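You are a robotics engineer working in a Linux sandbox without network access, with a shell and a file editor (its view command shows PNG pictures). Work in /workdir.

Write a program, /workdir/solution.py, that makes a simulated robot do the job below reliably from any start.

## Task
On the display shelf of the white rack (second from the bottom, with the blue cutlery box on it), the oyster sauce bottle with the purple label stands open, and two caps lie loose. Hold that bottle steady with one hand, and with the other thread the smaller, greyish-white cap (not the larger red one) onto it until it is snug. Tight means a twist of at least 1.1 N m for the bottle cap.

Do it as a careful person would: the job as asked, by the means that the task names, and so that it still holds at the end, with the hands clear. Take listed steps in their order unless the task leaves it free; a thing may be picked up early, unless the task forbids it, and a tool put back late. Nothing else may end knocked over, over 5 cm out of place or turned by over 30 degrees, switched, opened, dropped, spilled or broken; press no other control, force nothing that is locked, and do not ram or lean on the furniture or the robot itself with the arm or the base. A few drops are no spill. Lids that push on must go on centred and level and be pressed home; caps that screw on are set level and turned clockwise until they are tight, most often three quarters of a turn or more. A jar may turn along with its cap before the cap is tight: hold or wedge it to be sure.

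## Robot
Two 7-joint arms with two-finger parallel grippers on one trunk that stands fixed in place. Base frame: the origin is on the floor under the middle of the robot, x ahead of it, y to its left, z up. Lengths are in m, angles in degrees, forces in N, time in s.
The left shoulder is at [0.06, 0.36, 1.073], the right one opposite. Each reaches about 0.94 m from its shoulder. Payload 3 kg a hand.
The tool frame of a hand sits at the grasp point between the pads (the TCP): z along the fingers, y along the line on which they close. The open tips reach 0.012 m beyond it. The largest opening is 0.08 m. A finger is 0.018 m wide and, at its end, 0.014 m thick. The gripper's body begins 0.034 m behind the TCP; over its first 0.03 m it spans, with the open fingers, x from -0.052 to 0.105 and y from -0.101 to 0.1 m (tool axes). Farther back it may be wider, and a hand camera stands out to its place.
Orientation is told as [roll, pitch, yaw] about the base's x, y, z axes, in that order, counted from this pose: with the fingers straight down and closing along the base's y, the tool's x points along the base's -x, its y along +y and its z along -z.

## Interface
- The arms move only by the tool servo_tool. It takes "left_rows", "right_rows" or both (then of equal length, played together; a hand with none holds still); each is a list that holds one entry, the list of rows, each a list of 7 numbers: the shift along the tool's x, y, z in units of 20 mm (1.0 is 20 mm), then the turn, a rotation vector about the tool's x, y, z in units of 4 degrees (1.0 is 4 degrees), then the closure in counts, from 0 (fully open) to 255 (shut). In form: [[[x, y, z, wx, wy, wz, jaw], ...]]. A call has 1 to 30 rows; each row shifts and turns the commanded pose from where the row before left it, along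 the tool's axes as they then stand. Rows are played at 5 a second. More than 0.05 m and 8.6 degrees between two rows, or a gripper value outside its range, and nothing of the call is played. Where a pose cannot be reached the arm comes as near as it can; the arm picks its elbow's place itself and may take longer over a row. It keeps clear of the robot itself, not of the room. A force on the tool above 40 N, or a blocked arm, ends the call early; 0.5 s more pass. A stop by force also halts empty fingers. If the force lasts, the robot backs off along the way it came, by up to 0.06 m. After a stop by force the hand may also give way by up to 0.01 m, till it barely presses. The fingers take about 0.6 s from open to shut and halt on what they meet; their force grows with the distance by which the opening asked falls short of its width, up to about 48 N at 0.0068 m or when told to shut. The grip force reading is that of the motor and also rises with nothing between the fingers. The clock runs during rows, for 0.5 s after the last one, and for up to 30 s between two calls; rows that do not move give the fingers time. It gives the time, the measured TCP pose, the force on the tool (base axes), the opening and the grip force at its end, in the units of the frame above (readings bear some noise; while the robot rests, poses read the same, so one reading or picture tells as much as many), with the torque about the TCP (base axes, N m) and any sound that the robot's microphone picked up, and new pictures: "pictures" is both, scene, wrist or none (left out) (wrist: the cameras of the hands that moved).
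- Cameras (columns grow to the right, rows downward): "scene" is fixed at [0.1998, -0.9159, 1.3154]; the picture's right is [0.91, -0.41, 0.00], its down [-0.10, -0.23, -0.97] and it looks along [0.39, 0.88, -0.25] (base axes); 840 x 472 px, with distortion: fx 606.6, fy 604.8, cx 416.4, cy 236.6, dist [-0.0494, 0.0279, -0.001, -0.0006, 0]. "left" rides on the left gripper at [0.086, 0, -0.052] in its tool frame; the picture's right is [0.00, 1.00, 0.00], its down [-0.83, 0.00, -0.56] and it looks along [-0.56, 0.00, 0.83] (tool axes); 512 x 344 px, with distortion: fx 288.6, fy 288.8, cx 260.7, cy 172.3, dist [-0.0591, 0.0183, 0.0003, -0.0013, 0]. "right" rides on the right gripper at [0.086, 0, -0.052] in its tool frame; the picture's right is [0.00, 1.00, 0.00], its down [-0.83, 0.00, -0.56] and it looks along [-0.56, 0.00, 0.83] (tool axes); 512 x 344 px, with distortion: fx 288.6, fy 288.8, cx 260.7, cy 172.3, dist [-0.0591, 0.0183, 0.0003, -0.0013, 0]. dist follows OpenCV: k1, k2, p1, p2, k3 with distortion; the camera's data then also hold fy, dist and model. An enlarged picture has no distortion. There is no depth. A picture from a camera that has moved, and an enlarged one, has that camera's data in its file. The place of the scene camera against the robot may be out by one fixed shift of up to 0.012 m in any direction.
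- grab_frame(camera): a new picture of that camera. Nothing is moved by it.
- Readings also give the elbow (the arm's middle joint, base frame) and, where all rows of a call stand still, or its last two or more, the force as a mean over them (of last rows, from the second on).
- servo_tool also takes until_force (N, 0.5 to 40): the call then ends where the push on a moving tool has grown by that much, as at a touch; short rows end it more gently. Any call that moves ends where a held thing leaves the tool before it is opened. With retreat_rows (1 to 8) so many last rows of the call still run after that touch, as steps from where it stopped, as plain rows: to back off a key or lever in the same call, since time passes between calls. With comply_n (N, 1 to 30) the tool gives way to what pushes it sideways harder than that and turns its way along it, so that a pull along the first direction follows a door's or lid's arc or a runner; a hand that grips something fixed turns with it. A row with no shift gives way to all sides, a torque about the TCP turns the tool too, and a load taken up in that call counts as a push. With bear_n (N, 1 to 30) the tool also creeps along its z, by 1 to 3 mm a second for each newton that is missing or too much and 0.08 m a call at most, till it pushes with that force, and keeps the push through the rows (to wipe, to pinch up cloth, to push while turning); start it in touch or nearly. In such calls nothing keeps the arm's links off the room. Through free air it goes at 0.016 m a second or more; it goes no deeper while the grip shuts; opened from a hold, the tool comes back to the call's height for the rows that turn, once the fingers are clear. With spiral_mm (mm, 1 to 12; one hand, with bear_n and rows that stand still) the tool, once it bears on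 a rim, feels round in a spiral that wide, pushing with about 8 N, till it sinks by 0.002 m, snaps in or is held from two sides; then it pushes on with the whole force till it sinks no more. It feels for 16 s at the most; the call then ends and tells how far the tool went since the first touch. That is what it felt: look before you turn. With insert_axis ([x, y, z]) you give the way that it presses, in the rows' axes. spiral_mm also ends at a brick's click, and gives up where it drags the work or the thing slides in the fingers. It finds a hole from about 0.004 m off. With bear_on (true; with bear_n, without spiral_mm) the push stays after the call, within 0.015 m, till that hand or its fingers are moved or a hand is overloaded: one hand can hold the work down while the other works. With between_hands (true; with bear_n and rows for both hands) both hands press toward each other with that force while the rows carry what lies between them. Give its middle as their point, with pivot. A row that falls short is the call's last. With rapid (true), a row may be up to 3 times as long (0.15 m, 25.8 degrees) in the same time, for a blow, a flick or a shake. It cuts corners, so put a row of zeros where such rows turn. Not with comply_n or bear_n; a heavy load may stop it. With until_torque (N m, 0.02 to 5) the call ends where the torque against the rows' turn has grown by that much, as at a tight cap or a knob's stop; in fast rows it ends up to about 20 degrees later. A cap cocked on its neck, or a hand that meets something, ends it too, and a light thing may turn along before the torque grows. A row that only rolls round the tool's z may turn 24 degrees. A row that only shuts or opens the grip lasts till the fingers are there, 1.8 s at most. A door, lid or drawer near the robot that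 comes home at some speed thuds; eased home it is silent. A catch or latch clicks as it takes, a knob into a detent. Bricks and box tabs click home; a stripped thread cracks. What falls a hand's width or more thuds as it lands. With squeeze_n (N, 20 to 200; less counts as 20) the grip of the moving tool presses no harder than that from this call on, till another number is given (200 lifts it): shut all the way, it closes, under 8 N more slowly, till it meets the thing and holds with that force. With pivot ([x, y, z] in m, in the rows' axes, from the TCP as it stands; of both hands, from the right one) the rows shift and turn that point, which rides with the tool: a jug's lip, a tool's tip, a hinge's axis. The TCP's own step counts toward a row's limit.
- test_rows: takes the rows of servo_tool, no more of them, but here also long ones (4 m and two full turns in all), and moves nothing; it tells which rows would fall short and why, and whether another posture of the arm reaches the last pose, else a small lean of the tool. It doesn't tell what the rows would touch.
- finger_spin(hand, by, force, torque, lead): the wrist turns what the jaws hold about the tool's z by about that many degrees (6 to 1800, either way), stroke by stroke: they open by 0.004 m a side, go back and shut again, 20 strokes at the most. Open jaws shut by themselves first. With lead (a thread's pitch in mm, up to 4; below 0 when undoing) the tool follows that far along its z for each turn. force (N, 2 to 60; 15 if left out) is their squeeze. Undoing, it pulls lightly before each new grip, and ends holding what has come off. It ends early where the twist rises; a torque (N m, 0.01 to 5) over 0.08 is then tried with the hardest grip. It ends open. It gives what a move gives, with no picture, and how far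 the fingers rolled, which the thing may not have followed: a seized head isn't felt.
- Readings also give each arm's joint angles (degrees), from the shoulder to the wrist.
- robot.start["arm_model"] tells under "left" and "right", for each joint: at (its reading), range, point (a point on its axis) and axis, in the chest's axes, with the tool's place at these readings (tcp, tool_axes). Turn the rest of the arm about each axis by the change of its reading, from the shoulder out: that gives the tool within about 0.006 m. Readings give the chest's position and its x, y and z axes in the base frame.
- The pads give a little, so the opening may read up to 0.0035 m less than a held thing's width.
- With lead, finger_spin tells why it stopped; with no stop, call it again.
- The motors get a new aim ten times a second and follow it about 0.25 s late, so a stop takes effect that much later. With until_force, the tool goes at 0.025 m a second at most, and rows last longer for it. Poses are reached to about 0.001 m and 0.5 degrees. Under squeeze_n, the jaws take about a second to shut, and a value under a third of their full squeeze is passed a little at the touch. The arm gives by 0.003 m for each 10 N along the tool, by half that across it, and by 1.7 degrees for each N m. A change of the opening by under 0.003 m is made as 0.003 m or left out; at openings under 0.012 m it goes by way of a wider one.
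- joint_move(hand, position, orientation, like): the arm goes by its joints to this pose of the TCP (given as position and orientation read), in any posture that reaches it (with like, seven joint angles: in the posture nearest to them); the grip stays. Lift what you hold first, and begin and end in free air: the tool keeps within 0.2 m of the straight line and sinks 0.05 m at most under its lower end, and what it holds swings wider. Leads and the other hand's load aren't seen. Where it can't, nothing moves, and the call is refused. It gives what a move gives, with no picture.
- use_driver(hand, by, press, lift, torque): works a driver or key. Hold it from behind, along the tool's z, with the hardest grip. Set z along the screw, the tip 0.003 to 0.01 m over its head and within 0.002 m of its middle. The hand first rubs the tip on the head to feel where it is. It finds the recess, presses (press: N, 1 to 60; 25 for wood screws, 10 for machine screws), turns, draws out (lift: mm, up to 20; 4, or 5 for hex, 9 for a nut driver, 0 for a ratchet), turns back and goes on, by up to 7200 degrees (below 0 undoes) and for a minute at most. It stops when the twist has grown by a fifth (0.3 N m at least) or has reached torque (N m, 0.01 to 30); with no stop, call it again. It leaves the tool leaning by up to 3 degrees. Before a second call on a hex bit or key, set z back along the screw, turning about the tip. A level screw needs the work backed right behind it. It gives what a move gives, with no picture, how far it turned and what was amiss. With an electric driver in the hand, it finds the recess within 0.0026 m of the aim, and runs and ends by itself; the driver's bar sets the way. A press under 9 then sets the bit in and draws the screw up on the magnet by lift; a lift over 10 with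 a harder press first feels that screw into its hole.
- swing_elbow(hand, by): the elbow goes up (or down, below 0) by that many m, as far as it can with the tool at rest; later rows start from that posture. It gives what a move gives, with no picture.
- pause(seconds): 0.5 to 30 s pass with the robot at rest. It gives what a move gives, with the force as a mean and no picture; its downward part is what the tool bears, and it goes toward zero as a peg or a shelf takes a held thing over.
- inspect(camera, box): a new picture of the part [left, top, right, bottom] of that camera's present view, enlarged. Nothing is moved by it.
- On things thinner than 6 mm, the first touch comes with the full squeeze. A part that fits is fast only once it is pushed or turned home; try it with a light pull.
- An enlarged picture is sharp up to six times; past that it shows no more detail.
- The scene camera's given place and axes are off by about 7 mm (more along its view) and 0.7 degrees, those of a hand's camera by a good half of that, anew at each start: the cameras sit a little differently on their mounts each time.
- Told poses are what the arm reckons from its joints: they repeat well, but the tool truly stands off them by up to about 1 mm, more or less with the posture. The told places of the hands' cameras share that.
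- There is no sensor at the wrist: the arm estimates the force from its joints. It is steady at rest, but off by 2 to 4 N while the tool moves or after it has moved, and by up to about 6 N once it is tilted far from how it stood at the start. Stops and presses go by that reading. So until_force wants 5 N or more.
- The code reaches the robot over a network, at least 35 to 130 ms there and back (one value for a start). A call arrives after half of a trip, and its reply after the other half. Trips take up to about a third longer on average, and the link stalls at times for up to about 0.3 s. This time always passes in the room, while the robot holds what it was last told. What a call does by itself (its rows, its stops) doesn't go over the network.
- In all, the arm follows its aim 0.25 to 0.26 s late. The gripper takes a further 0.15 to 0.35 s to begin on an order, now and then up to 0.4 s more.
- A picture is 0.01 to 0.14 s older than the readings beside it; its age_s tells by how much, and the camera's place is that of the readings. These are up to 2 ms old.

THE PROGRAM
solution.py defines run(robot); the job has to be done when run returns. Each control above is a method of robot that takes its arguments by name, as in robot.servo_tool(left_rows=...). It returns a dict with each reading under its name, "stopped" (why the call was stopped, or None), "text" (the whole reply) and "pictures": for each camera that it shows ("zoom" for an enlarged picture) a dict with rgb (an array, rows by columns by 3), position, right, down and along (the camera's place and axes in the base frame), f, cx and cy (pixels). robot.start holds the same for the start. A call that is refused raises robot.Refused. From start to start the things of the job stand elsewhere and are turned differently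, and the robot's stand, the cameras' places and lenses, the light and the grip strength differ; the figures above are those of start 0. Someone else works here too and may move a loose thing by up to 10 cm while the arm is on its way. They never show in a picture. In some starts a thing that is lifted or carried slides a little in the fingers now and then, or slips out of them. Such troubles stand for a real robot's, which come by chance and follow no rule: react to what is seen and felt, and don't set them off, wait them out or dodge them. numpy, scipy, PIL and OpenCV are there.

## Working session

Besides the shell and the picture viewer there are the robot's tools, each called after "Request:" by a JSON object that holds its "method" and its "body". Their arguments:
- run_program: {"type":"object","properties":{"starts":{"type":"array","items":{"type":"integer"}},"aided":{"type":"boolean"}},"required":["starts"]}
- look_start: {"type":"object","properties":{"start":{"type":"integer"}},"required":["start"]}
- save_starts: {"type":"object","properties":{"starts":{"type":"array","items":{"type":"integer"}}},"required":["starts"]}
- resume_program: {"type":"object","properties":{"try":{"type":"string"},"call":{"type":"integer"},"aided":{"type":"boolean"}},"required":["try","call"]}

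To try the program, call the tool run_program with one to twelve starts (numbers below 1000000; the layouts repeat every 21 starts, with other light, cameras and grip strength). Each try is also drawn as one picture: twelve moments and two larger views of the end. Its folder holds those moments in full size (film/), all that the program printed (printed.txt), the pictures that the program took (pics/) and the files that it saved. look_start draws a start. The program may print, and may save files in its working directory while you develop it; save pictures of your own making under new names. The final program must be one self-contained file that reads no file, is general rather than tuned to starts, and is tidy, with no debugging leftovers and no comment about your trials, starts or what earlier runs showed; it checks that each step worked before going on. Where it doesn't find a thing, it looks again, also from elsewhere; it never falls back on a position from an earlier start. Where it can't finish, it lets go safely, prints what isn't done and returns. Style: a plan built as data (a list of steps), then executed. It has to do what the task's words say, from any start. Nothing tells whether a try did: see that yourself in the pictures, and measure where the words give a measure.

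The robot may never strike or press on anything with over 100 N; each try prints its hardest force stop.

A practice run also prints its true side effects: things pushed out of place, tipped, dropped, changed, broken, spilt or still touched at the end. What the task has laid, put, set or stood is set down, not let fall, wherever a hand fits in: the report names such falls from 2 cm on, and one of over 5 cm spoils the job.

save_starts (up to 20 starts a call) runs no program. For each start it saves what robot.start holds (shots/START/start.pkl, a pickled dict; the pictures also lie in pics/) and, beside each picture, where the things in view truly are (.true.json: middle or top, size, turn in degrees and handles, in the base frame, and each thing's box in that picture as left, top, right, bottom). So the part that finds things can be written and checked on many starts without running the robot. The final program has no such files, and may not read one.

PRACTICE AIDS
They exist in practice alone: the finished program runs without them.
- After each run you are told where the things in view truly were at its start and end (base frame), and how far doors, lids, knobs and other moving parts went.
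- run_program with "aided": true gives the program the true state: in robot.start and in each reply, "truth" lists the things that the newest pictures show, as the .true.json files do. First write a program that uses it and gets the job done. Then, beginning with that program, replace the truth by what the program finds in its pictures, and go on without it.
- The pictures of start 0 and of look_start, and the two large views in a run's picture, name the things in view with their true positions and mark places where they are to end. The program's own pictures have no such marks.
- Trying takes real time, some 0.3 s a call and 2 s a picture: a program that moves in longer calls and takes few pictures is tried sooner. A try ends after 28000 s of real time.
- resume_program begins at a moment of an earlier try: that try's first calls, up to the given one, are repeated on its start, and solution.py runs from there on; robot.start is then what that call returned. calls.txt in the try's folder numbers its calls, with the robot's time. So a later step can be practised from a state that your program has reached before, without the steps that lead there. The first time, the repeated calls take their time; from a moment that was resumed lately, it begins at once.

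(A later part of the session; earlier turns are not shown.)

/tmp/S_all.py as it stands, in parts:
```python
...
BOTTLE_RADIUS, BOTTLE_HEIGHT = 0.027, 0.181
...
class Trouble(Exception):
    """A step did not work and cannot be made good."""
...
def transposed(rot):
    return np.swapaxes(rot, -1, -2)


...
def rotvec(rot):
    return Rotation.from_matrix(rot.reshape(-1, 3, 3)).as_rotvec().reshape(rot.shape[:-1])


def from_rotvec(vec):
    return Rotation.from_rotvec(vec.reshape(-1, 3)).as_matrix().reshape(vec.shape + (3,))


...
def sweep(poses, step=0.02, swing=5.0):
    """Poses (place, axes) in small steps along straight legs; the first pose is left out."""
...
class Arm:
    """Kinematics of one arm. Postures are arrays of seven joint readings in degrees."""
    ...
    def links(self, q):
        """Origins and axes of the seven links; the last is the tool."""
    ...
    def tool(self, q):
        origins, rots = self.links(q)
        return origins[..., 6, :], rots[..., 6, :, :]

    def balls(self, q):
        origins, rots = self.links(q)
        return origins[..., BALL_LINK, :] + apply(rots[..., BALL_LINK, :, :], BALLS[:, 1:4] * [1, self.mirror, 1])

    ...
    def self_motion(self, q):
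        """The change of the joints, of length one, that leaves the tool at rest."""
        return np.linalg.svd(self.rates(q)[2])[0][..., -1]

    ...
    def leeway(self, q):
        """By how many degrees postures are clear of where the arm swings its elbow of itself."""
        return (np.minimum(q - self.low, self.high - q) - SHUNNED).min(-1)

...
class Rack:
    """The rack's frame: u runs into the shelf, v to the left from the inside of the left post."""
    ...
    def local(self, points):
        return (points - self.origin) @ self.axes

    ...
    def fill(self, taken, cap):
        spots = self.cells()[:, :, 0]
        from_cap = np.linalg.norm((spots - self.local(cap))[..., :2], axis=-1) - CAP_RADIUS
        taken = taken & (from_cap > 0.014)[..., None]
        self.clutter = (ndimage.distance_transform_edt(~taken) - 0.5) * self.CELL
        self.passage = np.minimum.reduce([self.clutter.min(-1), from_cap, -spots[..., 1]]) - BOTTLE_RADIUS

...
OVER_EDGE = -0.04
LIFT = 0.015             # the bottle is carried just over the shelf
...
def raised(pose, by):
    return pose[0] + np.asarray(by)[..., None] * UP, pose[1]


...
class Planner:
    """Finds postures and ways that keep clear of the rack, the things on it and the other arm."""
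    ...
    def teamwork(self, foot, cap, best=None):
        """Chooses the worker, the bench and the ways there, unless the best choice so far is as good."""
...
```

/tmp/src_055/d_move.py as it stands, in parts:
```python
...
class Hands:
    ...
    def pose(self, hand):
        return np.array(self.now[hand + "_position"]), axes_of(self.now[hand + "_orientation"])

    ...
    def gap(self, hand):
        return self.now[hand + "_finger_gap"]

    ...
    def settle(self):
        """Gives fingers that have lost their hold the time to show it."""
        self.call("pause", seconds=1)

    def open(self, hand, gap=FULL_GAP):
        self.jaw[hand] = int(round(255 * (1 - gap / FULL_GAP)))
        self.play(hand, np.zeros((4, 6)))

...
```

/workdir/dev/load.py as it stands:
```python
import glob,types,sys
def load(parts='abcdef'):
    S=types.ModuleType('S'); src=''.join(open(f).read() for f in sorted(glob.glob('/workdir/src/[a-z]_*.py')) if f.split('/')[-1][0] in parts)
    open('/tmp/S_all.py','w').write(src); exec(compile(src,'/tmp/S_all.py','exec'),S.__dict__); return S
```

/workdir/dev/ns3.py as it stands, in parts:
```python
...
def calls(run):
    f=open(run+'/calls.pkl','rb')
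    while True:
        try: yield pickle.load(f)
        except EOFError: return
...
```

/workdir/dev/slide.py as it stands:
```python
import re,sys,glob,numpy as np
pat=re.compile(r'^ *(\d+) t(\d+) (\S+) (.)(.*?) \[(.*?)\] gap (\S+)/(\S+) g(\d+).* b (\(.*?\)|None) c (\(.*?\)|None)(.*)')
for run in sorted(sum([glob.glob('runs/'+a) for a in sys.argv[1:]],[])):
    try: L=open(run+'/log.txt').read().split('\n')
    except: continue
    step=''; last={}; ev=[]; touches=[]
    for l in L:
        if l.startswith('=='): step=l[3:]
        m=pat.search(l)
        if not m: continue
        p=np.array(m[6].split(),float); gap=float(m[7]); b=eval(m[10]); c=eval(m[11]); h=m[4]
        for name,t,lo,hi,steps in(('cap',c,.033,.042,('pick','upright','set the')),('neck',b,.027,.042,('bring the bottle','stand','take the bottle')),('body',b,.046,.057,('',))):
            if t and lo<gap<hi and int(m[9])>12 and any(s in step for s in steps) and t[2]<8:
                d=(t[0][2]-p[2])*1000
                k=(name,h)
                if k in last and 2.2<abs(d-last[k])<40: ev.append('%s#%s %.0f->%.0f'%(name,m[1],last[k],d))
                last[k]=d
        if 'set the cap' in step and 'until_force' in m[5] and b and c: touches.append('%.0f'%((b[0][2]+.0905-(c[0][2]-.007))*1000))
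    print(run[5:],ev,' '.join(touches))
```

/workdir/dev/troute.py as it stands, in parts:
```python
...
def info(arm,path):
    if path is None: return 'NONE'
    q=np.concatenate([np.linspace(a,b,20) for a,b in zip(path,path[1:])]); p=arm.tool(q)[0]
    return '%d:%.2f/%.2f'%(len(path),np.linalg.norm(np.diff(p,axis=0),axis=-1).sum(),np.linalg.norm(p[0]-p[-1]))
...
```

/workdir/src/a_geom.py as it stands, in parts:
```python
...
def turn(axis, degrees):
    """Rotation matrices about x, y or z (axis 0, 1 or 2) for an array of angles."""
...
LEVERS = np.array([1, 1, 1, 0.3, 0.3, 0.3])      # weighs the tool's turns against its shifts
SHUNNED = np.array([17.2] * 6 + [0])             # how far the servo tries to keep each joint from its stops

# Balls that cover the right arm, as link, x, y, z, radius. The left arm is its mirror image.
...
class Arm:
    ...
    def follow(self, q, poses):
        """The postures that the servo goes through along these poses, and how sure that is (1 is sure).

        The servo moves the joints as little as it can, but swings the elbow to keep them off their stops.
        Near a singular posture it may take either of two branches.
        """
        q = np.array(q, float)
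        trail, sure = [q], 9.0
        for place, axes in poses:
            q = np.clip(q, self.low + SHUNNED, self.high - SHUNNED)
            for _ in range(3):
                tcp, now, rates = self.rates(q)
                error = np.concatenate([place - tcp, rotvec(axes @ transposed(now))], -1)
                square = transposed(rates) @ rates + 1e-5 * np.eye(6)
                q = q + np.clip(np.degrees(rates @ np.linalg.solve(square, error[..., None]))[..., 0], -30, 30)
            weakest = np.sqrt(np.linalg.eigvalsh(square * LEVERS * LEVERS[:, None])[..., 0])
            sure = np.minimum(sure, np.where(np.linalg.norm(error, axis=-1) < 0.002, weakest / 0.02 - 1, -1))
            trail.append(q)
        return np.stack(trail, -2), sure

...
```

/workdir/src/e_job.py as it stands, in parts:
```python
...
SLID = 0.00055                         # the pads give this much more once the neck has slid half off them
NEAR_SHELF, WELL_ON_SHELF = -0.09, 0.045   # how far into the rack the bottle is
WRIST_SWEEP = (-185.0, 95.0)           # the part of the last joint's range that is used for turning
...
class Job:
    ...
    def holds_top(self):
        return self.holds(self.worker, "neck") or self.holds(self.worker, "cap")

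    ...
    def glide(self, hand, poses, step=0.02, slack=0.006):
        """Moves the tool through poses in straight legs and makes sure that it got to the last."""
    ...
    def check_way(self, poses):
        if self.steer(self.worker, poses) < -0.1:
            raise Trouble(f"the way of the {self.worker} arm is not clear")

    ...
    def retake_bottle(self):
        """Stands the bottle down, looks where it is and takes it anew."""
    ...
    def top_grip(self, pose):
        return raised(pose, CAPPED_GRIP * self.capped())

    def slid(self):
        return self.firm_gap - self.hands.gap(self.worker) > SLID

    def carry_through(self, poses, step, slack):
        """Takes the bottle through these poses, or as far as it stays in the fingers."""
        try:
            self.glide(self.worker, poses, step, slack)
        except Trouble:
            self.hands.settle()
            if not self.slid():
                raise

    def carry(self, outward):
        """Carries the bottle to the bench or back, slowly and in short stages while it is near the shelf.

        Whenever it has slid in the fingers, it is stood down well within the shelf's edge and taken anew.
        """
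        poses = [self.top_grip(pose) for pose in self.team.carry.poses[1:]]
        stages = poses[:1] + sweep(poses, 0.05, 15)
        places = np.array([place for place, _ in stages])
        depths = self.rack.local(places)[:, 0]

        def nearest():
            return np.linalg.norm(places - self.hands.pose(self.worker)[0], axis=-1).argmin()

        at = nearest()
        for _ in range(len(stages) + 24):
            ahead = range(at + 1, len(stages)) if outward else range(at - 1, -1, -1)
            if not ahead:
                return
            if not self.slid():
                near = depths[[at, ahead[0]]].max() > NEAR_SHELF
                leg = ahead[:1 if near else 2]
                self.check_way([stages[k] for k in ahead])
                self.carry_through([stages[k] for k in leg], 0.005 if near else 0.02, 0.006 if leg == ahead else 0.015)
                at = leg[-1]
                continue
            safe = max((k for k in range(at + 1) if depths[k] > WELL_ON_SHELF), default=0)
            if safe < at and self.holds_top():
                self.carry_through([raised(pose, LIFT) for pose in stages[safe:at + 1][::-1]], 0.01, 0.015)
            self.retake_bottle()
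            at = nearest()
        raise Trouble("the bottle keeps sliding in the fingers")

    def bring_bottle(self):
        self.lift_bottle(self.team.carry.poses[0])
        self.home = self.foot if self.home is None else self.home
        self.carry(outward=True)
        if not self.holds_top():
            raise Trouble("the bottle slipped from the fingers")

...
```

```bash
cd /workdir && python3 - <<'EOF'
E='src/e_job.py'
s=open(E).read()
i=s.index("    def carry_through(self"); j=s.index("    def bring_bottle")
s=s[:i]+'''    def carry_through(self, poses, step, slack):
        """Takes the bottle through these poses, or as far as it goes without sliding in the fingers."""
        before = self.hands.gap(self.worker)
        try:
            self.glide(self.worker, poses, step, slack)
        except Trouble:
            self.hands.settle()
            if not self.slid(before):
                raise

    def carry(self, outward):
        """Carries the bottle to the bench or back, slowly and in short stages while it is near the shelf.

        If it slides in the fingers, it is stood down well within the shelf's edge and taken anew,
        unless it is past the edge on its way to the holder.
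        """
        poses = [self.top_grip(pose) for pose in self.team.carry.poses[1:]]
        stages = poses[:1] + sweep(poses, 0.05, 15)
        places = np.array([place for place, _ in stages])
        depths = self.rack.local(places)[:, 0]
        for _ in range(len(stages) + 24):
            at = np.linalg.norm(places - self.hands.pose(self.worker)[0], axis=-1).argmin()
            ahead = range(at + 1, len(stages)) if outward else range(at - 1, -1, -1)
            if not ahead:
                return
            if not self.slid(self.firm_gap) or (outward and depths[at] < OVER_EDGE and self.holds_top()):
                near = depths[[at, ahead[0]]].max() > NEAR_SHELF
                leg = ahead[:1 if near else 2]
                self.check_way([stages[k] for k in ahead])
                self.carry_through([stages[k] for k in leg], 0.005 if near else 0.02, 0.006 if leg == ahead else 0.015)
                continue
            safe = max((k for k in range(at + 1) if depths[k] > WELL_ON_SHELF), default=0)
            if safe < at and self.holds_top():
                rise = SKIM if depths[at] > -BOTTLE_RADIUS / 2 else LIFT
                self.carry_through([raised(pose, rise) for pose in stages[safe:at + 1][::-1]], 0.01, 0.015)
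            self.retake_bottle()
        raise Trouble("the bottle keeps sliding in the fingers")

'''+s[j:]
s=s.replace('''    def slid(self):
        return self.firm_gap - self.hands.gap(self.worker) > SLID
''','''    def slid(self, gap_before):
        return gap_before - self.hands.gap(self.worker) > SLID
''')
s=s.replace('''NEAR_SHELF, WELL_ON_SHELF''','''SKIM = 0.004                           # a bottle that has slid down onto the shelf is lifted no more than this
NEAR_SHELF, WELL_ON_SHELF''',1)
open(E,'w').write(s)
EOF
dev/mk.sh trace.py
```

```text
(no output)
```

```bash
cd /workdir && python3 - <<'EOF'
E='src/e_job.py'
s=open(E).read()
def sub(old,new):
    global s
    assert s.count(old)==1,old
    s=s.replace(old,new)
sub('''        """Takes the bottle through these poses, or as far as it goes without sliding in the fingers."""''',
'''        """Takes the bottle through these poses; tells whether it got there or was stopped by sliding."""''')
sub('''            if not self.slid(before):
                raise
''','''            if not self.slid(before):
                raise
            return False
        return True
''')
sub('''        for _ in range(len(stages) + 24):
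            at = np.linalg.norm(places - self.hands.pose(self.worker)[0], axis=-1).argmin()
''','''
        def nearest():
            return np.linalg.norm(places - self.hands.pose(self.worker)[0], axis=-1).argmin()

        at = nearest()
        for _ in range(len(stages) + 24):
''')
sub('''                self.carry_through([stages[k] for k in leg], 0.005 if near else 0.02, 0.006 if leg == ahead else 0.015)
''','''                step, slack = 0.005 if near else 0.02, 0.006 if leg == ahead else 0.015
                at = leg[-1] if self.carry_through([stages[k] for k in leg], step, slack) else nearest()
''')
sub('''            self.retake_bottle()
        raise''','''            self.retake_bottle()
            at = nearest()
        raise''')
open(E,'w').write(s)
EOF
dev/mk.sh trace.py; cat dev/lg.sh dev/lg2.sh
```

```text
#!/bin/bash
# usage: lg.sh run from-pattern nlines
sed 's/ *\([][]\) */\1/g; s/  */ /g; s/stopped in row/ST/; s/ hand): the/)/' /workdir/runs/$1/log.txt | awk -v p="$2" -v n=${3:-40} '$0~p{on=1} on&&k<n{print; k++}' | cut -c1-${4:-215}
#!/bin/bash
# usage: lg2.sh run first last : compact lines of calls first..last
sed 's/ *\([][]\) */\1/g; s/  */ /g; s/stopped in row/ST/; s/ hand): the/)/; s/Tz [^ ]* q7 [^ ]*//' /workdir/runs/$1/log.txt | awk -v a=$2 -v b=$3 '$2~/^t[0-9]+$/{n=$1} n>=a&&n<=b{print}' | grep -v "cpu\|steer" | cut -c1-${4:-190}
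```

Request:
{"method": "run_program", "body": {"starts": [230,233], "aided": true}}

```text
start 230: the program ran to its end; ended at 416 s after 262 calls; force stops 0; side effects: none; picture: runs/067_start230/film.png
truly, at the start (base frame, m): oyster sauce bottle middle [0.738, -0.029, 0.89], turned -27.0 degrees; magnetic price tag middle [0.697, 0.2, 1.215], turned -90.0 degrees; magnetic price tag middle [0.697, -0.204, 1.215], turned -90.0 degrees; magnetic price tag middle [0.697, 0.082, 1.215], turned -90.0 degrees; magnetic price tag middle [0.697, -0.036, 1.215], turned -90.0 degrees; light soy sauce bottle middle [0.785, 0.196, 1.357], turned -77.0 degrees; oyster sauce bottle middle [0.783, -0.271, 1.326], turned -89.0 degrees; dark soy sauce bottle middle [0.788, 0.085, 1.357], turned -89.0 degrees; oyster sauce bottle middle [0.786, -0.158, 1.326], turned -100.0 degrees; sugar jar middle [0.789, -0.391, 1.283], turned -88.0 degrees; jar lid middle [0.789, -0.391, 1.324], turned -88.0 degrees; rice vinegar bottle middle [0.784, -0.04, 1.357], turned -77.0 degrees; light soy sauce bottle middle [0.896, 0.203, 1.357], turned -93.0 degrees; msg seasoning jar middle [0.783, -0.508, 1.307], turned -85.0 degrees; dark soy sauce bottle middle [0.895, 0.079, 1.357], turned -92.0 degrees; jar lid middle [0.77, -0.3, 0.81], turned -90.0 degrees
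truly, at the end (base frame, m): oyster sauce bottle middle [0.742, -0.032, 0.89], turned -54.0 degrees; bottle cap middle [0.742, -0.032, 0.977], turned -30.0 degrees; magnetic price tag middle [0.697, 0.002, 0.772], turned -90.0 degrees; magnetic price tag middle [0.697, -0.036, 1.215], turned -90.0 degrees; magnetic price tag middle [0.697, 0.082, 1.215], turned -90.0 degrees; magnetic price tag middle [0.697, -0.204, 1.215], turned -90.0 degrees; magnetic price tag middle [0.697, 0.2, 1.215], turned -90.0 degrees; magnetic price tag middle [0.697, -0.282, 0.762], turned -90.0 degrees; jar lid middle [0.77, -0.3, 0.81], turned -90.0 degrees; display cutlery box lid middle [0.886, 0.226, 0.868], turned to -0.0 degrees (shut 0.0, open 110.0); cutlery box middle [0.886, 0.226, 0.831], turned -85.0 degrees; rice vinegar bottle middle [0.784, -0.04, 1.357], turned -77.0 degrees; oyster sauce bottle middle [0.786, -0.158, 1.326], turned -100.0 degrees; dark soy sauce bottle middle [0.788, 0.085, 1.357], turned -89.0 degrees; light soy sauce bottle middle [0.933, -0.234, 0.831], turned 150.0 degrees; bottle cap middle [0.989, -0.136, 0.831], turned 150.0 degrees
truly, parts that move: display cutlery box lid turns from 0 (shut) to 110 (open) degrees: -0 at the start, -0 to -0 on the way, -0 at the end
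The cap took a twist of 1.46 N m.
The cap is tight and the bottle stands in its place.

start 233: the program ran to its end; ended at 373 s after 234 calls; force stops 0; side effects: none; picture: runs/067_start233/film.png
truly, at the start (base frame, m): oyster sauce bottle middle [0.456, -0.51, 0.89], turned -31.0 degrees; magnetic price tag middle [0.384, -0.531, 1.215], turned -135.0 degrees; magnetic price tag middle [0.503, -0.412, 1.215], turned -135.0 degrees; magnetic price tag middle [0.253, -0.663, 1.215], turned -135.0 degrees; oyster sauce bottle middle [0.48, -0.561, 1.326], turned -145.0 degrees; magnetic price tag middle [0.586, -0.329, 1.215], turned -135.0 degrees; oyster sauce bottle middle [0.398, -0.639, 1.326], turned -134.0 degrees; rice vinegar bottle middle [0.562, -0.476, 1.357], turned -122.0 degrees; sugar jar middle [0.316, -0.728, 1.283], turned -133.0 degrees; magnetic price tag middle [0.169, -0.746, 1.215], turned -135.0 degrees; oyster sauce bottle middle [0.559, -0.636, 1.326], turned -135.0 degrees; magnetic price tag middle [0.67, -0.245, 1.215], turned -135.0 degrees; dark soy sauce bottle middle [0.652, -0.391, 1.357], turned -134.0 degrees; jar lid middle [0.368, -0.65, 0.81], turned -135.0 degrees; magnetic price tag middle [0.329, -0.586, 0.762], turned -135.0 degrees; magnetic price tag middle [0.53, -0.385, 0.772], turned -135.0 degrees
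truly, at the end (base frame, m): oyster sauce bottle middle [0.46, -0.511, 0.89], turned -52.0 degrees; bottle cap middle [0.46, -0.511, 0.977], turned 171.0 degrees; magnetic price tag middle [0.384, -0.531, 1.215], turned -135.0 degrees; magnetic price tag middle [0.329, -0.586, 0.762], turned -135.0 degrees; magnetic price tag middle [0.53, -0.385, 0.772], turned -135.0 degrees; magnetic price tag middle [0.503, -0.412, 1.215], turned -135.0 degrees; light soy sauce bottle middle [0.53, -0.719, 0.831], turned 105.0 degrees; magnetic price tag middle [0.253, -0.663, 1.215], turned -135.0 degrees; magnetic price tag middle [0.586, -0.329, 1.215], turned -135.0 degrees; oyster sauce bottle middle [0.48, -0.561, 1.326], turned -145.0 degrees; oyster sauce bottle middle [0.398, -0.639, 1.326], turned -134.0 degrees; bottle cap middle [0.639, -0.689, 0.831], turned 105.0 degrees; magnetic price tag middle [0.67, -0.245, 1.215], turned -135.0 degrees; display cutlery box lid middle [0.821, -0.361, 0.868], turned to -0.0 degrees (shut 0.0, open 110.0); rice vinegar bottle middle [0.562, -0.476, 1.357], turned -122.0 degrees; cutlery box middle [0.822, -0.36, 0.831], turned -130.0 degrees
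truly, parts that move: display cutlery box lid turns from 0 (shut) to 110 (open) degrees: -0 at the start, -0 to -0 on the way, -0 at the end; display carton flap turns from 0 (shut) to 170 (open) degrees: -0 at the start, -0 to -0 on the way, -0 at the end
The cap took a twist of 1.41 N m.
The cap is tight and the bottle stands in its place.
```

```bash
cd /workdir && dev/lg2.sh 067_start230 54 60 150; echo; dev/lg2.sh 067_start233 50 56 150; python3 dev/slide.py '06[67]'; cd dev; python3 t55.py '06[67]' | cut -c1-200
```

```text
 54 t83 servo r[0.7003 -0.0221 0.9655]gap 0.0800/0.0800 g0 F[0.3 -0.8 -1.7] sc 1.64 b ([0.738, -0.029, 0.89], -27.0, 0) c ([0.82, -0.02, 0.807], -90.0
 55 t85 servo r[0.7398 -0.0294 0.966]gap 0.0800/0.0800 g0 F[-0.3 0.5 -4.8] sc 2.03 b ([0.738, -0.029, 0.89], -27.0, 0) c ([0.82, -0.02, 0.807], -90.0,
 foot[0.7389 -0.0288 0.8]
== bring the bottle out
 56 t87 servo r{'squeeze_n': 200}[0.7397 -0.0294 0.9661]gap 0.0322/0.0800 g37 F[-0.2 2.5 -2.9] sc 2.04 b ([0.738, -0.029, 0.891], -27.0, 0) c ([0.82, 
 57 t88 servo r[0.7402 -0.029 0.9814]gap 0.0313/0.0800 g37 F[-1.2 0. -4.] sc 1.95 b ([0.738, -0.029, 0.891], -28.0, 0) c ([0.82, -0.02, 0.807], -90.0,
 58 t90 servo r{'until_force': 8}[0.7403 -0.0291 0.9814]gap 0.0313/0.0800 g37 F[-1.2 0.5 -4.2] sc 1.95 b ([0.738, -0.029, 0.891], -28.0, 0) c ([0.82, 
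 59 t91 servo r[0.7403 -0.0293 0.9814]gap 0.0319/0.0800 g5 F[-1.2 0.4 -4.8] sc 1.95 b ([0.738, -0.029, 0.891], -28.0, 0) c ([0.82, -0.02, 0.807], -90.
 60 t93 servo r[0.7398 -0.0282 0.9815]gap 0.0347/0.0800 g0 F[-1.3 0.5 -4.5] sc 1.97 b ([0.738, -0.029, 0.89], -28.0, 0) c ([0.82, -0.02, 0.807], -90.0

 50 t91 servo r{'squeeze_n': 200}[0.4587 -0.5087 0.9655]gap 0.0327/0.0802 g42 F[-2.2 0. 1.1] sc 1.37 b ([0.456, -0.509, 0.891], -31.0, 0) c ([0.601, -
 51 t92 servo r[0.4593 -0.5089 0.9803]gap 0.0327/0.0802 g42 F[-1.6 0.8 -2.6] sc 1.04 b ([0.456, -0.51, 0.905], -30.0, 0) c ([0.601, -0.488, 0.807], -1
 52 t95 servo r[0.4142 -0.5106 0.9803]gap 0.0327/0.0802 g42 F[-1.6 2.1 -4.3] sc 1.04 b ([0.411, -0.511, 0.905], -31.0, 0) c ([0.601, -0.488, 0.807], -
 53 t97 servo r[0.3966 -0.4855 0.9809]gap 0.0323/0.0802 g42 F[-1. 2.8 -4.9] sc 1.02 b ([0.394, -0.485, 0.905], -19.0, 1) c ([0.601, -0.488, 0.807], -1
 54 t99 servo r[0.3793 -0.4609 0.9807]gap 0.0323/0.0802 g42 F[-1.6 1.5 -4.7] sc 0.98 b ([0.376, -0.462, 0.905], -11.0, 1) c ([0.601, -0.488, 0.807], -
 55 t101 servo r[0.3982 -0.4202 0.9829]gap 0.0323/0.0802 g42 F[-1.7 1.2 -3.4] sc 0.72 b ([0.395, -0.421, 0.907], -11.0, 1) c ([0.601, -0.488, 0.807], 
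 56 t103 servo r[0.4179 -0.3806 0.9862]gap 0.0323/0.0802 g42 F[-2.3 0.7 -4.7] sc 0.62 b ([0.415, -0.381, 0.91], -11.0, 1) c ([0.601, -0.488, 0.807], -
066_start133 joint (25, 10, 'l', 41, array([-0.04,  0.28,  1.01])) servo (20, 86, 'r', 39, array([ 0.14, -0.24,  0.83]))
066_start147 joint (44, 10, 'l', 41, array([-0.06,  0.1 ,  1.14])) servo (18, 96, 'l', 39, array([ 0.1 , -0.33,  0.83]))
066_start153 joint (22, 46, 'l', 26, array([-0.04,  0.17,  1.5 ])) servo (19, 85, 'l', 39, array([ 0.13, -0.33,  0.83]))
066_start170 joint (31, 8, 'l', 41, array([-0.04,  0.09,  1.07])) servo (7, 136, 'r', 9, array([-0.07, -0.62,  1.27]))
066_start229 joint (22, 419, 'r', 37, array([-0.04, -0.31,  1.16])) servo (16, 113, 'r', 11, array([-0.08, -0.42,  1.18]))
066_start230 joint (29, 9, 'l', 41, array([-0.04,  0.17,  1.01])) servo (45, 57, 'r', 24, array([ 0.03, -0.29,  1.11]))
066_start233 joint (19, 188, 'r', 6, array([-0.62, -0.64,  1.25])) servo (20, 266, 'r', 39, array([ 0.17, -0.28,  0.83]))
066_start77 joint (22, 11, 'l', 37, array([-0.05,  0.17,  0.99])) servo (17, 181, 'r', 24, array([-0.04, -0.12,  1.19]))
067_start230 joint (29, 9, 'l', 41, array([-0.04,  0.17,  1.01])) servo (19, 102, 'r', 40, array([ 0.07, -0.45,  0.83]))
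067_start233 joint (31, 97, 'r', 22, array([-0.03, -0.11,  1.13])) servo (19, 60, 'r', 9, array([-0.08, -0.51,  1.31]))
```

```bash
cd /workdir && sed 's/ *\([][]\) */\1/g; s/  */ /g; s/Tz [^ ]* q7 [^ ]*//; s/ b (.*//' runs/066_start170/log.txt | awk '$2~/^t[0-9]+$/{n=$1} n>=128&&n<=140{print}' | cut -c1-150; grep -n "team\|==" runs/066_start170/log.txt | head -30; python3 dev/slide.py '066*' | cut -c1-200 | head -40
```

```text
128 t227 servo r[0.4555 -0.5068 0.98]gap 0.0324/0.0800 g50 F[-0.1 -0.3 -2.] sc 1.11
129 t230 servo r[0.4115 -0.5114 0.9805]gap 0.0324/0.0800 g50 F[0.3 -0.9 -0.9] sc 0.97
130 t232 servo r[0.4423 -0.4755 0.9795]gap 0.0324/0.0800 g50 F[-0.1 -0.5 -1.5] sc 1.22
131 t235 servo r[0.4725 -0.4388 0.9805]gap 0.0324/0.0800 g50 F[0.4 -0.7 -1.2] sc 0.96
132 t238 servo r[0.4459 -0.4024 0.9803]gap 0.0324/0.0800 g50 F[0.2 -0.7 -1.4] sc 1.18
133 t240 servo r[0.4211 -0.3667 0.9814]gap 0.0324/0.0800 g50 F[-0.4 0.3 -1.] sc 1.15
134 t242 servo r[0.3958 -0.3313 0.9793]gap 0.0324/0.0800 g50 F[0. 0.4 -1.1] sc 0.97
135 t244 servo r[0.434 -0.2479 0.9868]gap 0.0324/0.0800 g50 F[0.2 0. -2.1] sc 0.73
 steer right 0.41 (6 poses)
136 t246 servo r[0.4726 -0.166 0.9933]gap 0.0324/0.0800 g50 F[-1. -0.3 -1.9] sc 0.17
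137 t247 swing r{'by': 0.017285017165742822}[0.4731 -0.1656 0.9922]gap 0.0324/0.0800 g50 F[-0.3 0.1 -1.8] sc 0.38
 steer right 0.50 (4 poses)
138 t249 servo r[0.5119 -0.0827 0.9993]gap 0.0324/0.0800 g50 F[-1.4 0.8 -1.2] sc 0.59
139 t251 servo r[0.5512 -0. 1.0058]gap 0.0316/0.0800 g50 F[0.6 0.6 -1.8] sc 1.10
 cpu 1.4 rss 294 MB
== hold the bottle steady
140 t254 servo l[0.5488 0.0022 0.9005]gap 0.0800/0.0316 g0 F[5.5 2.4 -0.8] sc 0.96
1:== find the rack
3:== draw the hands back from the rack
5:== find the bottle and the cap
41:== bring the arms into place
53:   team right 0.73 [0.55 0.   0.84] carry 0.73 dip 40 legs 6 entry 0.73 hold 1.15
55:== reach for the bottle
75:== bring the bottle out
169:== hold the bottle steady
177:== find the cap
180:== pick up the cap
211:== set the cap on the bottle
266:== run the cap down its thread
269:== tighten the cap
376:== let go of the cap
382:== hold the bottle upright
405:== take the bottle back
419:== stand the bottle back
440:== make sure that the bottle is in its place
066_start133 ['cap#106 -7->-10', 'neck#296 -74->-84'] 10 -1 -0 8
066_start147 ['neck#56 -75->-91', 'neck#66 -91->-74', 'neck#283 -77->-80'] -0 -0 0 0 0 10
066_start153 ['neck#249 -75->-83'] -0 -1 -1 -0 -1 10
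066_start170 ['neck#56 -76->-85', 'neck#65 -85->-73', 'neck#72 -74->-76', 'neck#83 -78->-75', 'neck#84 -75->-87', 'neck#93 -86->-74', 'neck#103 -74->-78', 'neck#107 -78->-82', 'neck#115 -82->-74', 'ne
066_start229 ['body#407 27->32', 'neck#426 -78->-81'] 9 0 -1 9
066_start230 ['neck#56 -75->-91'] 
066_start233 ['neck#52 -75->-89', 'neck#62 -90->-74', 'neck#63 -74->-90', 'neck#72 -90->-75', 'neck#79 -75->-78', 'neck#89 -79->-75', 'neck#90 -75->-84', 'neck#99 -84->-75', 'neck#108 -75->-78', 'neck
066_start77 ['neck#81 -75->-90', 'neck#90 -91->-74', 'neck#105 -76->-84', 'neck#114 -83->-74', 'cap#178 -7->-10', 'neck#263 -74->-86'] -1 0 -1 9
```

```bash
cd /workdir/dev && cat > t61.py <<'EOF'
import pickle,numpy as np,glob,os,sys
from load import load
S=load('abc'); np.set_printoptions(suppress=True,linewidth=200,precision=1)
st=pickle.load(open('/workdir/shots/15/start.pkl','rb')); arms={h:S.Arm(h,st) for h in S.OTHER}
C=[]
for R in sorted(glob.glob('/workdir/runs/0[456]*_start*/calls.pkl')):
    f=open(R,'rb')
    while True:
        try: n,control,a,before,after,stopped=pickle.load(f)
        except Exception: break
        if control!='servo_tool' or stopped or len(a)>1: continue
        h='left' if 'left_rows' in a else 'right'; rows=np.array(a[h+'_rows'][0]); q0,q1=before[h][0],after[h][0]
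        if np.abs(rows[:,:3]).sum()<1.5: continue
        arm=arms[h]
        if min(arm.leeway(q0),arm.leeway(q1))>2: continue
        p,r=arm.tool(q0); poses=[]
        for row in rows:
            p=p+r@row[:3]*.02; r=r@S.from_rotvec(np.radians(row[3:6]*4)); poses.append((p,r))
        if np.linalg.norm(arm.tool(q1)[0]-p)>.006: continue
        C.append((R.split('/')[-2],n,h,q0,q1,poses))
print(len(C)); pickle.dump(C,open('/tmp/C.pkl','wb'))
def follow(arm,q,poses,k,reps,sh=S.SHUNNED,rest=0):
    q=q.copy()
    for place,axes in poses+poses[-1:]*rest:
        for _ in range(reps):
            q=q+k*(np.clip(q,arm.low+sh,arm.high-sh)-q)
            for _ in range(3 if reps==1 else 2):
                tcp,now,rates=arm.rates(q); error=np.concatenate([place-tcp,S.rotvec(axes@now.T)])
                q=q+np.clip(np.degrees(rates@np.linalg.solve(rates.T@rates+1e-5*np.eye(6),error)),-30,30)
    return q
for k,reps,rest in [(0,1,0),(1,1,0),(1,2,0),(1,2,2),(1,4,0),(1,4,2),(1,8,2)]:
    E=np.array([np.linalg.norm(arms[h].links(follow(arms[h],q0,poses,k,reps,rest=rest))[0][2]-arms[h].links(q1)[0][2]) for R,n,h,q0,q1,poses in C])*1000
    print(k,reps,rest,'mean %.1f'%E.mean(),np.percentile(E,[50,80,90,95,99,100]))
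EOF
time python3 t61.py
```

```text
1073
0 1 0 mean 2.2 [ 1.6  3.   4.2  5.7  9.3 22.9]
1 1 0 mean 2.9 [ 2.   3.9  5.9  7.9 15.  23.1]
1 2 0 mean 3.2 [ 2.1  4.5  6.5  9.1 21.1 34. ]
1 2 2 mean 3.5 [ 2.2  4.9  7.3 10.1 21.3 38. ]
1 4 0 mean 3.9 [  2.3   5.2   7.9  11.2  29.5 130.4]
1 4 2 mean 4.4 [  2.5   5.8   9.3  13.6  32.4 130.4]
1 8 2 mean 5.4 [  2.9   7.2  10.6  19.3  46.6 138.1]
real	0m54.578s
user	0m54.543s
sys	0m0.066s
```

```bash
cd /workdir/dev && cat > t62.py <<'EOF'
import pickle,numpy as np
from load import load
S=load('abc'); np.set_printoptions(suppress=True,linewidth=200,precision=1)
st=pickle.load(open('/workdir/shots/15/start.pkl','rb')); arms={h:S.Arm(h,st) for h in S.OTHER}
C=pickle.load(open('/tmp/C.pkl','rb'))
def follow(arm,q,poses,k):
    q=q.copy(); T=[]
    for place,axes in poses:
        q=q+k*(np.clip(q,arm.low+S.SHUNNED,arm.high-S.SHUNNED)-q)
        for _ in range(3):
            tcp,now,rates=arm.rates(q); error=np.concatenate([place-tcp,S.rotvec(axes@now.T)])
            q=q+np.clip(np.degrees(rates@np.linalg.solve(rates.T@rates+1e-5*np.eye(6),error)),-30,30)
        T.append(q)
    return np.array(T)
rows=[]
for R,n,h,q0,q1,poses in C:
    arm=arms[h]; T0=follow(arm,q0,poses,0); T1=follow(arm,q0,poses,1); N=arm.self_motion(q1)
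    lee=(np.minimum(T0-arm.low,arm.high-T0)-S.SHUNNED).min(0); j=lee.argmin()
    real=(q1-T0[-1])@N; pred=(T1[-1]-T0[-1])@N
    if pred<0: real,pred=-real,-pred
    rows.append((j+1,lee[j],len(poses),real,pred,R,n,np.sign(T0[-1][j]-(arm.low[j]+arm.high[j])/2)))
for j in range(1,8):
  for sg in (-1,1):
    r=[x for x in rows if x[0]==j and x[7]==sg]
    if not r: continue
    print('joint',j,sg,len(r))
    for lo,hi in((0,3),(-2,0),(-4,-2),(-7,-4),(-20,-7)):
        x=np.array([y[1:5] for y in r if lo<=y[1]<hi])
        if len(x): print('   lee %d..%d n %d real %.1f pred %.1f  corr %.2f sd %.1f'%(lo,hi,len(x),x[:,2].mean(),x[:,3].mean(),np.corrcoef(x[:,2],x[:,3])[0,1] if len(x)>2 and x[:,3].std()>0 else 0,x[:,2].std()))
for x in sorted(rows,key=lambda x:-abs(x[3]-x[4]))[:12]: print(x[0],'%.1f n%d real %.1f pred %.1f'%x[1:5],x[5:])
EOF
time python3 t62.py
```

```text
joint 2 1 138
   lee 0..3 n 48 real -0.1 pred 0.1  corr -0.15 sd 1.8
   lee -2..0 n 38 real 0.2 pred 0.8  corr -0.18 sd 2.3
   lee -4..-2 n 29 real 0.5 pred 2.2  corr 0.06 sd 1.9
   lee -7..-4 n 19 real 2.5 pred 4.7  corr -0.19 sd 2.2
   lee -20..-7 n 2 real 3.4 pred 5.3  corr 0.00 sd 2.1
joint 4 -1 1
joint 4 1 237
   lee 0..3 n 47 real 1.1 pred 0.0  corr -0.12 sd 2.2
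   lee -2..0 n 45 real -0.0 pred 0.4  corr -0.01 sd 0.8
   lee -4..-2 n 64 real 0.1 pred 0.8  corr 0.10 sd 1.4
   lee -7..-4 n 62 real -0.1 pred 2.6  corr 0.25 sd 1.8
   lee -20..-7 n 17 real 0.9 pred 7.0  corr 0.54 sd 3.6
joint 5 -1 7
   lee 0..3 n 1 real -0.0 pred 0.0  corr 0.00 sd 0.0
   lee -4..-2 n 2 real 2.7 pred 0.4  corr 0.00 sd 3.2
   lee -7..-4 n 4 real 5.2 pred 2.6  corr 0.90 sd 5.9
joint 6 -1 690
   lee 0..3 n 63 real 1.3 pred 0.0  corr 0.10 sd 2.0
   lee -2..0 n 56 real 0.8 pred 0.3  corr -0.07 sd 2.2
   lee -4..-2 n 113 real 0.6 pred 1.0  corr 0.14 sd 2.6
   lee -7..-4 n 203 real 0.6 pred 3.1  corr -0.07 sd 3.2
   lee -20..-7 n 253 real 1.5 pred 6.6  corr 0.10 sd 4.7
6 -9.5 n9 real -1.6 pred 29.1 ('041_start77', 35, np.float64(-1.0))
6 -7.9 n8 real -2.0 pred 26.1 ('052_start224', 286, np.float64(-1.0))
6 -8.5 n7 real -2.9 pred 24.4 ('053_start224', 284, np.float64(-1.0))
6 -9.7 n17 real -3.8 pred 19.6 ('052_start204', 406, np.float64(-1.0))
6 -8.8 n7 real -3.0 pred 20.0 ('053_start203', 318, np.float64(-1.0))
6 -6.4 n8 real -3.6 pred 19.3 ('053_start207', 106, np.float64(-1.0))
6 -6.6 n6 real -2.5 pred 19.6 ('053_start207', 375, np.float64(-1.0))
6 -6.9 n6 real -3.4 pred 18.6 ('052_start224', 106, np.float64(-1.0))
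6 -7.9 n12 real -7.2 pred 14.3 ('053_start204', 293, np.float64(-1.0))
6 -10.9 n5 real 3.0 pred 23.6 ('052_start204', 407, np.float64(-1.0))
6 -8.0 n6 real -1.4 pred 18.5 ('053_start224', 101, np.float64(-1.0))
6 -8.7 n8 real 5.8 pred 25.7 ('052_start207', 340, np.float64(-1.0))
real	0m6.293s
user	0m6.403s
sys	0m0.062s
```

```bash
cd /workdir/dev && cat > t63.py <<'EOF'
import pickle,numpy as np
from load import load
S=load('abc'); np.set_printoptions(suppress=True,linewidth=200,precision=1)
st=pickle.load(open('/workdir/shots/15/start.pkl','rb')); arms={h:S.Arm(h,st) for h in S.OTHER}
C=pickle.load(open('/tmp/C.pkl','rb'))
KS=[(0,17.2),(.1,17.2),(.2,17.2),(.35,17.2),(.5,17.2),(1,17.2),(1,14),(1,11.5),(1,9),(1,6),(.5,14),(.5,11.5)]
k=np.array([x[0] for x in KS])[:,None]; sh=np.array([[x[1]]*6+[0] for x in KS])
def follow(arm,q,poses):
    q=np.tile(q,(len(KS),1)); T=[]
    for place,axes in poses:
        q=q+k*(np.clip(q,arm.low+sh,arm.high-sh)-q)
        for _ in range(3):
            tcp,now,rates=arm.rates(q); error=np.concatenate([place-tcp,S.rotvec(axes@S.transposed(now))],-1)
            q=q+np.clip(np.degrees(rates@np.linalg.solve(S.transposed(rates)@rates+1e-5*np.eye(6),error[...,None]))[...,0],-30,30)
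        T.append(q)
    return np.array(T)
out={}
for R,n,h,q0,q1,poses in C:
    arm=arms[h]; T=follow(arm,q0,poses); lee=(np.minimum(T[:,0]-arm.low,arm.high-T[:,0])-S.SHUNNED).min(0); j=lee.argmin()
    if lee[j]<-2: out.setdefault(j+1,[]).append(np.linalg.norm(arm.balls(T[-1])-arm.balls(q1),axis=-1).max(-1)*1000)
print(KS)
for j,v in sorted(out.items()):
    v=np.array(v); print(j,len(v),'\n mean',v.mean(0),'\n p95 ',np.percentile(v,95,axis=0),'\n max ',v.max(0))
EOF
time python3 t63.py
```

```text
[(0, 17.2), (0.1, 17.2), (0.2, 17.2), (0.35, 17.2), (0.5, 17.2), (1, 17.2), (1, 14), (1, 11.5), (1, 9), (1, 6), (0.5, 14), (0.5, 11.5)]
2 50 
 mean [4.2 3.9 3.7 3.6 3.8 4.8 3.9 4.1 4.2 4.2 4.  4.1] 
 p95  [11.3 10.5  9.7  8.7  8.6  9.9 10.8 11.3 11.3 11.3 11.1 11.3] 
 max  [17.6 17.2 16.9 16.4 15.9 14.5 17.6 17.6 17.6 17.6 17.6 17.6]
4 143 
 mean [2.6 2.6 2.7 3.  3.4 4.9 3.1 2.6 2.6 2.6 2.7 2.6] 
 p95  [ 6.6  6.6  7.6  9.  10.6 16.5  9.2  7.5  6.6  6.6  7.6  7. ] 
 max  [23.  19.5 16.1 13.8 16.6 24.7 17.1 15.4 21.6 23.  14.3 18.8]
5 6 
 mean [7.6 7.1 6.6 6.1 5.7 4.9 7.2 7.6 7.6 7.6 7.4 7.6] 
 p95  [17.5 16.1 14.9 13.4 12.2 10.3 16.7 17.5 17.5 17.5 17.1 17.5] 
 max  [19.1 17.7 16.6 15.2 14.  11.8 18.3 19.1 19.1 19.1 18.7 19.1]
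6 569 
 mean [4.3 4.2 4.2 4.3 4.7 6.4 4.8 4.3 4.2 4.3 4.2 4.2] 
 p95  [11.1 11.1 11.1 11.8 12.8 18.8 13.1 11.  10.9 11.1 11.1 10.8] 
 max  [33.7 32.2 30.7 28.3 26.1 36.3 27.6 32.3 33.7 33.7 30.7 33. ]
real	0m4.651s
user	0m4.689s
sys	0m0.077s
```

```bash
cd /workdir/dev && cat > t64.py <<'EOF'
import pickle,numpy as np,glob
from load import load
S=load('abc'); np.set_printoptions(suppress=True,linewidth=200,precision=1)
st=pickle.load(open('/workdir/shots/15/start.pkl','rb')); arms={h:S.Arm(h,st) for h in S.OTHER}
KS=[0,.1,.2,.35,.5,1]; k=np.array(KS)[:,None]
def follow(arm,q,poses):
    q=np.tile(q,(len(KS),1)); T=[]
    for place,axes in poses:
        q=q+k*(np.clip(q,arm.low+S.SHUNNED,arm.high-S.SHUNNED)-q)
        for _ in range(3):
            tcp,now,rates=arm.rates(q); error=np.concatenate([place-tcp,S.rotvec(axes@S.transposed(now))],-1)
            q=q+np.clip(np.degrees(rates@np.linalg.solve(S.transposed(rates)@rates+1e-5*np.eye(6),error[...,None]))[...,0],-30,30)
        T.append(q)
    return np.array(T)
E=[]
for R in sorted(glob.glob('/workdir/runs/0[456]*_start*/calls.pkl')):
    f=open(R,'rb'); chain={h:[] for h in arms}; chains=[]
    while True:
        try: n,control,a,before,after,stopped=pickle.load(f)
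        except Exception: break
        if control in('grab_frame','pause'): continue
        h=a.get('hand') or ('left' if 'left_rows' in a else 'right')
        if control!='servo_tool' or stopped or 'bear_n' in a:
            chains.append((h,chain[h])); chain[h]=[]; continue
        if np.abs(after[h][0]-before[h][0]).max()>1: chain[h].append((n,before[h][0],after[h][0]))
    for h,c in chains:
        if len(c)<3: continue
        arm=arms[h]; Q=np.array([c[0][1]]+[x[2] for x in c]); P=[arm.tool(q) for q in Q]
        if sum(np.linalg.norm(a[0]-b[0]) for a,b in zip(P,P[1:]))<.2 or arm.leeway(Q).min()>-2: continue
        rows=[];idx=[]
        for a,b in zip(P,P[1:]): rows+=S.sweep([a,b]); idx.append(len(rows)-1)
        T=follow(arm,Q[0],rows)[idx]
        e=np.linalg.norm(arm.balls(T)-arm.balls(Q[1:])[:,None],axis=-1).max((0,2))*1000; E.append(e)
        if e[2]>40: print(R.split('/')[-2],c[0][0],c[-1][0],e)
E=np.array(E); print(len(E),KS,'\n mean',E.mean(0),'\n p50',np.percentile(E,50,axis=0),'\n p90',np.percentile(E,90,axis=0),'\n max',E.max(0))
EOF
time python3 t64.py
```

```text
052_start204 377 398 [62.9 51.9 42.1 29.5 18.4 19.4]
052_start208 78 120 [88.6 57.7 49.8 44.2 37.5 22.6]
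052_start224 59 81 [189.9 188.8  61.6  43.1  33.9  14. ]
052_start224 244 266 [166.8  63.2  57.6  50.1  43.4  24.2]
053_start207 338 365 [51.6 46.9 42.5 36.4 30.7 15.6]
053_start224 56 108 [539.9 645.1  81.   62.1  58.4  61.6]
053_start224 242 259 [89.4 75.1 66.4 54.8 45.5 22.1]
066_start77 58 81 [244.6 254.4  56.6  42.   30.8  16.5]
066_start77 261 294 [104.9  82.2  69.   55.3  45.2  21.8]
88 [0, 0.1, 0.2, 0.35, 0.5, 1] 
 mean [33.4 30.9 19.9 19.3 20.  27.1] 
 p50 [13.9 14.3 15.3 16.4 16.7 22.1] 
 p90 [63.  44.8 39.  36.2 36.1 54.9] 
 max [539.9 645.1  81.   62.1  58.4  64.7]
real	0m3.987s
user	0m4.087s
sys	0m0.072s
```

```bash
cd /workdir/dev && cat > t65.py <<'EOF'
import pickle,numpy as np,glob,itertools
from load import load
S=load('abc'); np.set_printoptions(suppress=True,linewidth=200,precision=1)
st=pickle.load(open('/workdir/shots/15/start.pkl','rb')); arms={h:S.Arm(h,st) for h in S.OTHER}
G=[0,.25,.5,1]
KS=np.array([[o,a,o,b,o,c,0] for o in (.5,1) for a in G for b in G for c in G]); k=KS
def follow(arm,q,poses):
    q=np.tile(q,(len(KS),1)); T=[]
    for place,axes in poses:
        q=q+k*(np.clip(q,arm.low+S.SHUNNED,arm.high-S.SHUNNED)-q)
        for _ in range(3):
            tcp,now,rates=arm.rates(q); error=np.concatenate([place-tcp,S.rotvec(axes@S.transposed(now))],-1)
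            q=q+np.clip(np.degrees(rates@np.linalg.solve(S.transposed(rates)@rates+1e-5*np.eye(6),error[...,None]))[...,0],-30,30)
        T.append(q)
    return np.array(T)
E=[];info=[]
for R in sorted(glob.glob('/workdir/runs/0[3456]*_start*/calls.pkl')):
    f=open(R,'rb'); chain={h:[] for h in arms}; chains=[]
    while True:
        try: n,control,a,before,after,stopped=pickle.load(f)
        except Exception: break
        if control in('grab_frame','pause'): continue
        h=a.get('hand') or ('left' if 'left_rows' in a else 'right')
        if control!='servo_tool' or stopped or 'bear_n' in a:
            chains.append((h,chain[h])); chain[h]=[]; continue
        if np.abs(after[h][0]-before[h][0]).max()>1: chain[h].append((n,before[h][0],after[h][0]))
    for h,c in chains:
        if len(c)<3: continue
        arm=arms[h]; Q=np.array([c[0][1]]+[x[2] for x in c]); P=[arm.tool(q) for q in Q]
        if sum(np.linalg.norm(a[0]-b[0]) for a,b in zip(P,P[1:]))<.2 or arm.leeway(Q).min()>-2: continue
        rows=[];idx=[]
        for a,b in zip(P,P[1:]): rows+=S.sweep([a,b]); idx.append(len(rows)-1)
        T=follow(arm,Q[0],rows)[idx]
        e=np.linalg.norm(arm.balls(T)-arm.balls(Q[1:])[:,None],axis=-1).max((0,2))*1000; E.append(e)
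        info.append((R.split('/')[-2],c[0][0],c[-1][0],(np.minimum(Q-arm.low,arm.high-Q)-S.SHUNNED).min(0)[:6].round()))
E=np.array(E); print(len(E))
m=np.sqrt((E**2).mean(0))
for i in list(np.argsort(m)[:8])+[len(KS)-1]: print(KS[i]*10,'rms %.1f'%m[i],np.percentile(E[:,i],[50,90,100]))
b=m.argmin()
for j in np.argsort(-E[:,b])[:8]: print(info[j],'%.0f %.0f'%(E[j,b],E[j,-1]))
EOF
time python3 t65.py
```

```text
111
[10.  10.  10.   2.5 10.   5.   0. ] rms 22.9 [16.3 35.8 48.1]
[ 5.  10.   5.   2.5  5.   5.   0. ] rms 22.9 [16.4 35.8 48.1]
[10. 10. 10.  0. 10.  5.  0.] rms 23.0 [16.5 35.8 48.1]
[ 5. 10.  5.  0.  5.  5.  0.] rms 23.0 [16.5 35.8 48.1]
[10.   5.  10.   2.5 10.   5.   0. ] rms 23.3 [16.2 37.  58.4]
[10. 10. 10.  5. 10.  5.  0.] rms 23.3 [17.1 35.8 48.1]
[5.  5.  5.  2.5 5.  5.  0. ] rms 23.4 [16.2 37.  58.4]
[ 5. 10.  5.  5.  5.  5.  0.] rms 23.4 [17.1 35.8 48.1]
[10. 10. 10. 10. 10. 10.  0.] rms 31.8 [22.1 53.6 64.7]
('053_start224', 56, 108, array([ 52.,  -3.,  73.,  18.,  89., -11.])) 48 62
('030_start77', 102, 131, array([ 49.,   0.,  72.,  33.,  96., -10.])) 46 34
('053_start224', 242, 259, array([ 54.,  28.,  69.,  15., 108.,  -8.])) 45 22
('066_start77', 261, 294, array([ 54.,   0.,  74.,  16., 104.,  -9.])) 45 22
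('052_start224', 244, 266, array([53., 22., 71., 15., 94., -8.])) 43 24
('030_start77', 283, 293, array([ 55.,  29.,  70.,  15., 110., -10.])) 42 28
('066_start77', 111, 133, array([ 54.,  29., 104.,  19., 102., -12.])) 41 61
('032_start77', 85, 97, array([ 54.,   1.,  77.,  18.,  99., -11.])) 39 62
real	0m10.890s
user	0m10.828s
sys	0m0.095s
```

```bash
cd /workdir/dev && cp -r ../src /tmp/src_067 && cat > t66.py <<'EOF'
import pickle,numpy as np,sys,time,os
from load import load
S=load('abc'); np.set_printoptions(suppress=True,linewidth=200,precision=2)
if os.environ.get('OLD'): S.SHUN_RATES[:]=[1,1,1,1,1,1,0]
st=pickle.load(open('/workdir/shots/15/start.pkl','rb')); arms={h:S.Arm(h,st) for h in S.OTHER}
for R in sys.argv[1:]:
    d=pickle.load(open('/workdir/runs/%s/survey1.pkl'%R,'rb')); o=d['origin']@S.turn(2,d['yaw']); rack=S.Rack(d['yaw'],o[0],o[1])
    rack.fill(np.unpackbits(d['taken'])[:np.prod(rack.GRID_SHAPE)].reshape(rack.GRID_SHAPE)>0,d['cap'])
    P=S.Planner(arms,rack); out=[]; T=None
    for k in range(4):
        t=time.time(); T=P.teamwork(d['foot'],d['cap'],T); out.append('%s %.0fs'%(T and '%.2f'%T.score,time.time()-t))
        if T and T.score>.56-.02*k: break
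    print(R,'L%d'%(int(R.split('start')[1])%21),out,T and (T.worker,T.bench,len(T.carry.poses)),flush=True)
EOF
python3 - <<'EOF'
A='/workdir/src/a_geom.py'; s=open(A).read()
old="SHUNNED = np.array([17.2] * 6 + [0])             # how far the servo tries to keep each joint from its stops\n"
assert old in s
s=s.replace(old,old+"SHUN_RATES = np.array([1, 1, 1, 0.25, 1, 0.5, 0])   # how hard it tries\n")
old="            q = np.clip(q, self.low + SHUNNED, self.high - SHUNNED)\n"
assert old in s
s=s.replace(old,"            q = q + SHUN_RATES * (np.clip(q, self.low + SHUNNED, self.high - SHUNNED) - q)\n")
open(A,'w').write(s)
EOF
./pp.sh t66.py "053_start203 053_start204 053_start207 066_start170" "053_start208 066_start77 066_start229 053_start225"
```

```text
053_start203 L14 ['None 9s', 'None 9s', 'None 8s', '0.26 10s'] ('right', array([0.3 , 0.3 , 0.92]), 12)
053_start204 L15 ['0.33 27s', '0.34 25s', '0.34 26s', '0.34 23s'] ('left', array([ 0.3 , -0.3 ,  0.92]), 8)
053_start207 L18 ['0.41 17s', '0.42 19s', '0.42 14s', '0.42 13s'] ('right', array([0.3 , 0.3 , 0.84]), 9)
066_start170 L2 ['0.76 6s'] ('right', array([0.5 , 0.  , 0.92]), 6)
053_start208 L19 ['0.54 16s', '0.54 30s', '0.67 13s'] ('right', array([0.4 , 0.1 , 0.92]), 13)
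066_start77 L14 ['None 11s', '0.45 13s', '0.45 9s', '0.45 9s'] ('right', array([0.3 , 0.3 , 0.92]), 10)
066_start229 L19 ['0.30 6s', '0.50 11s', '0.50 4s', '0.50 3s'] ('right', array([0.4 , 0.1 , 0.92]), 10)
053_start225 L15 ['0.38 24s', '0.38 18s', '0.39 20s', '0.39 18s'] ('right', array([0.3 , 0.3 , 0.84]), 7)
```

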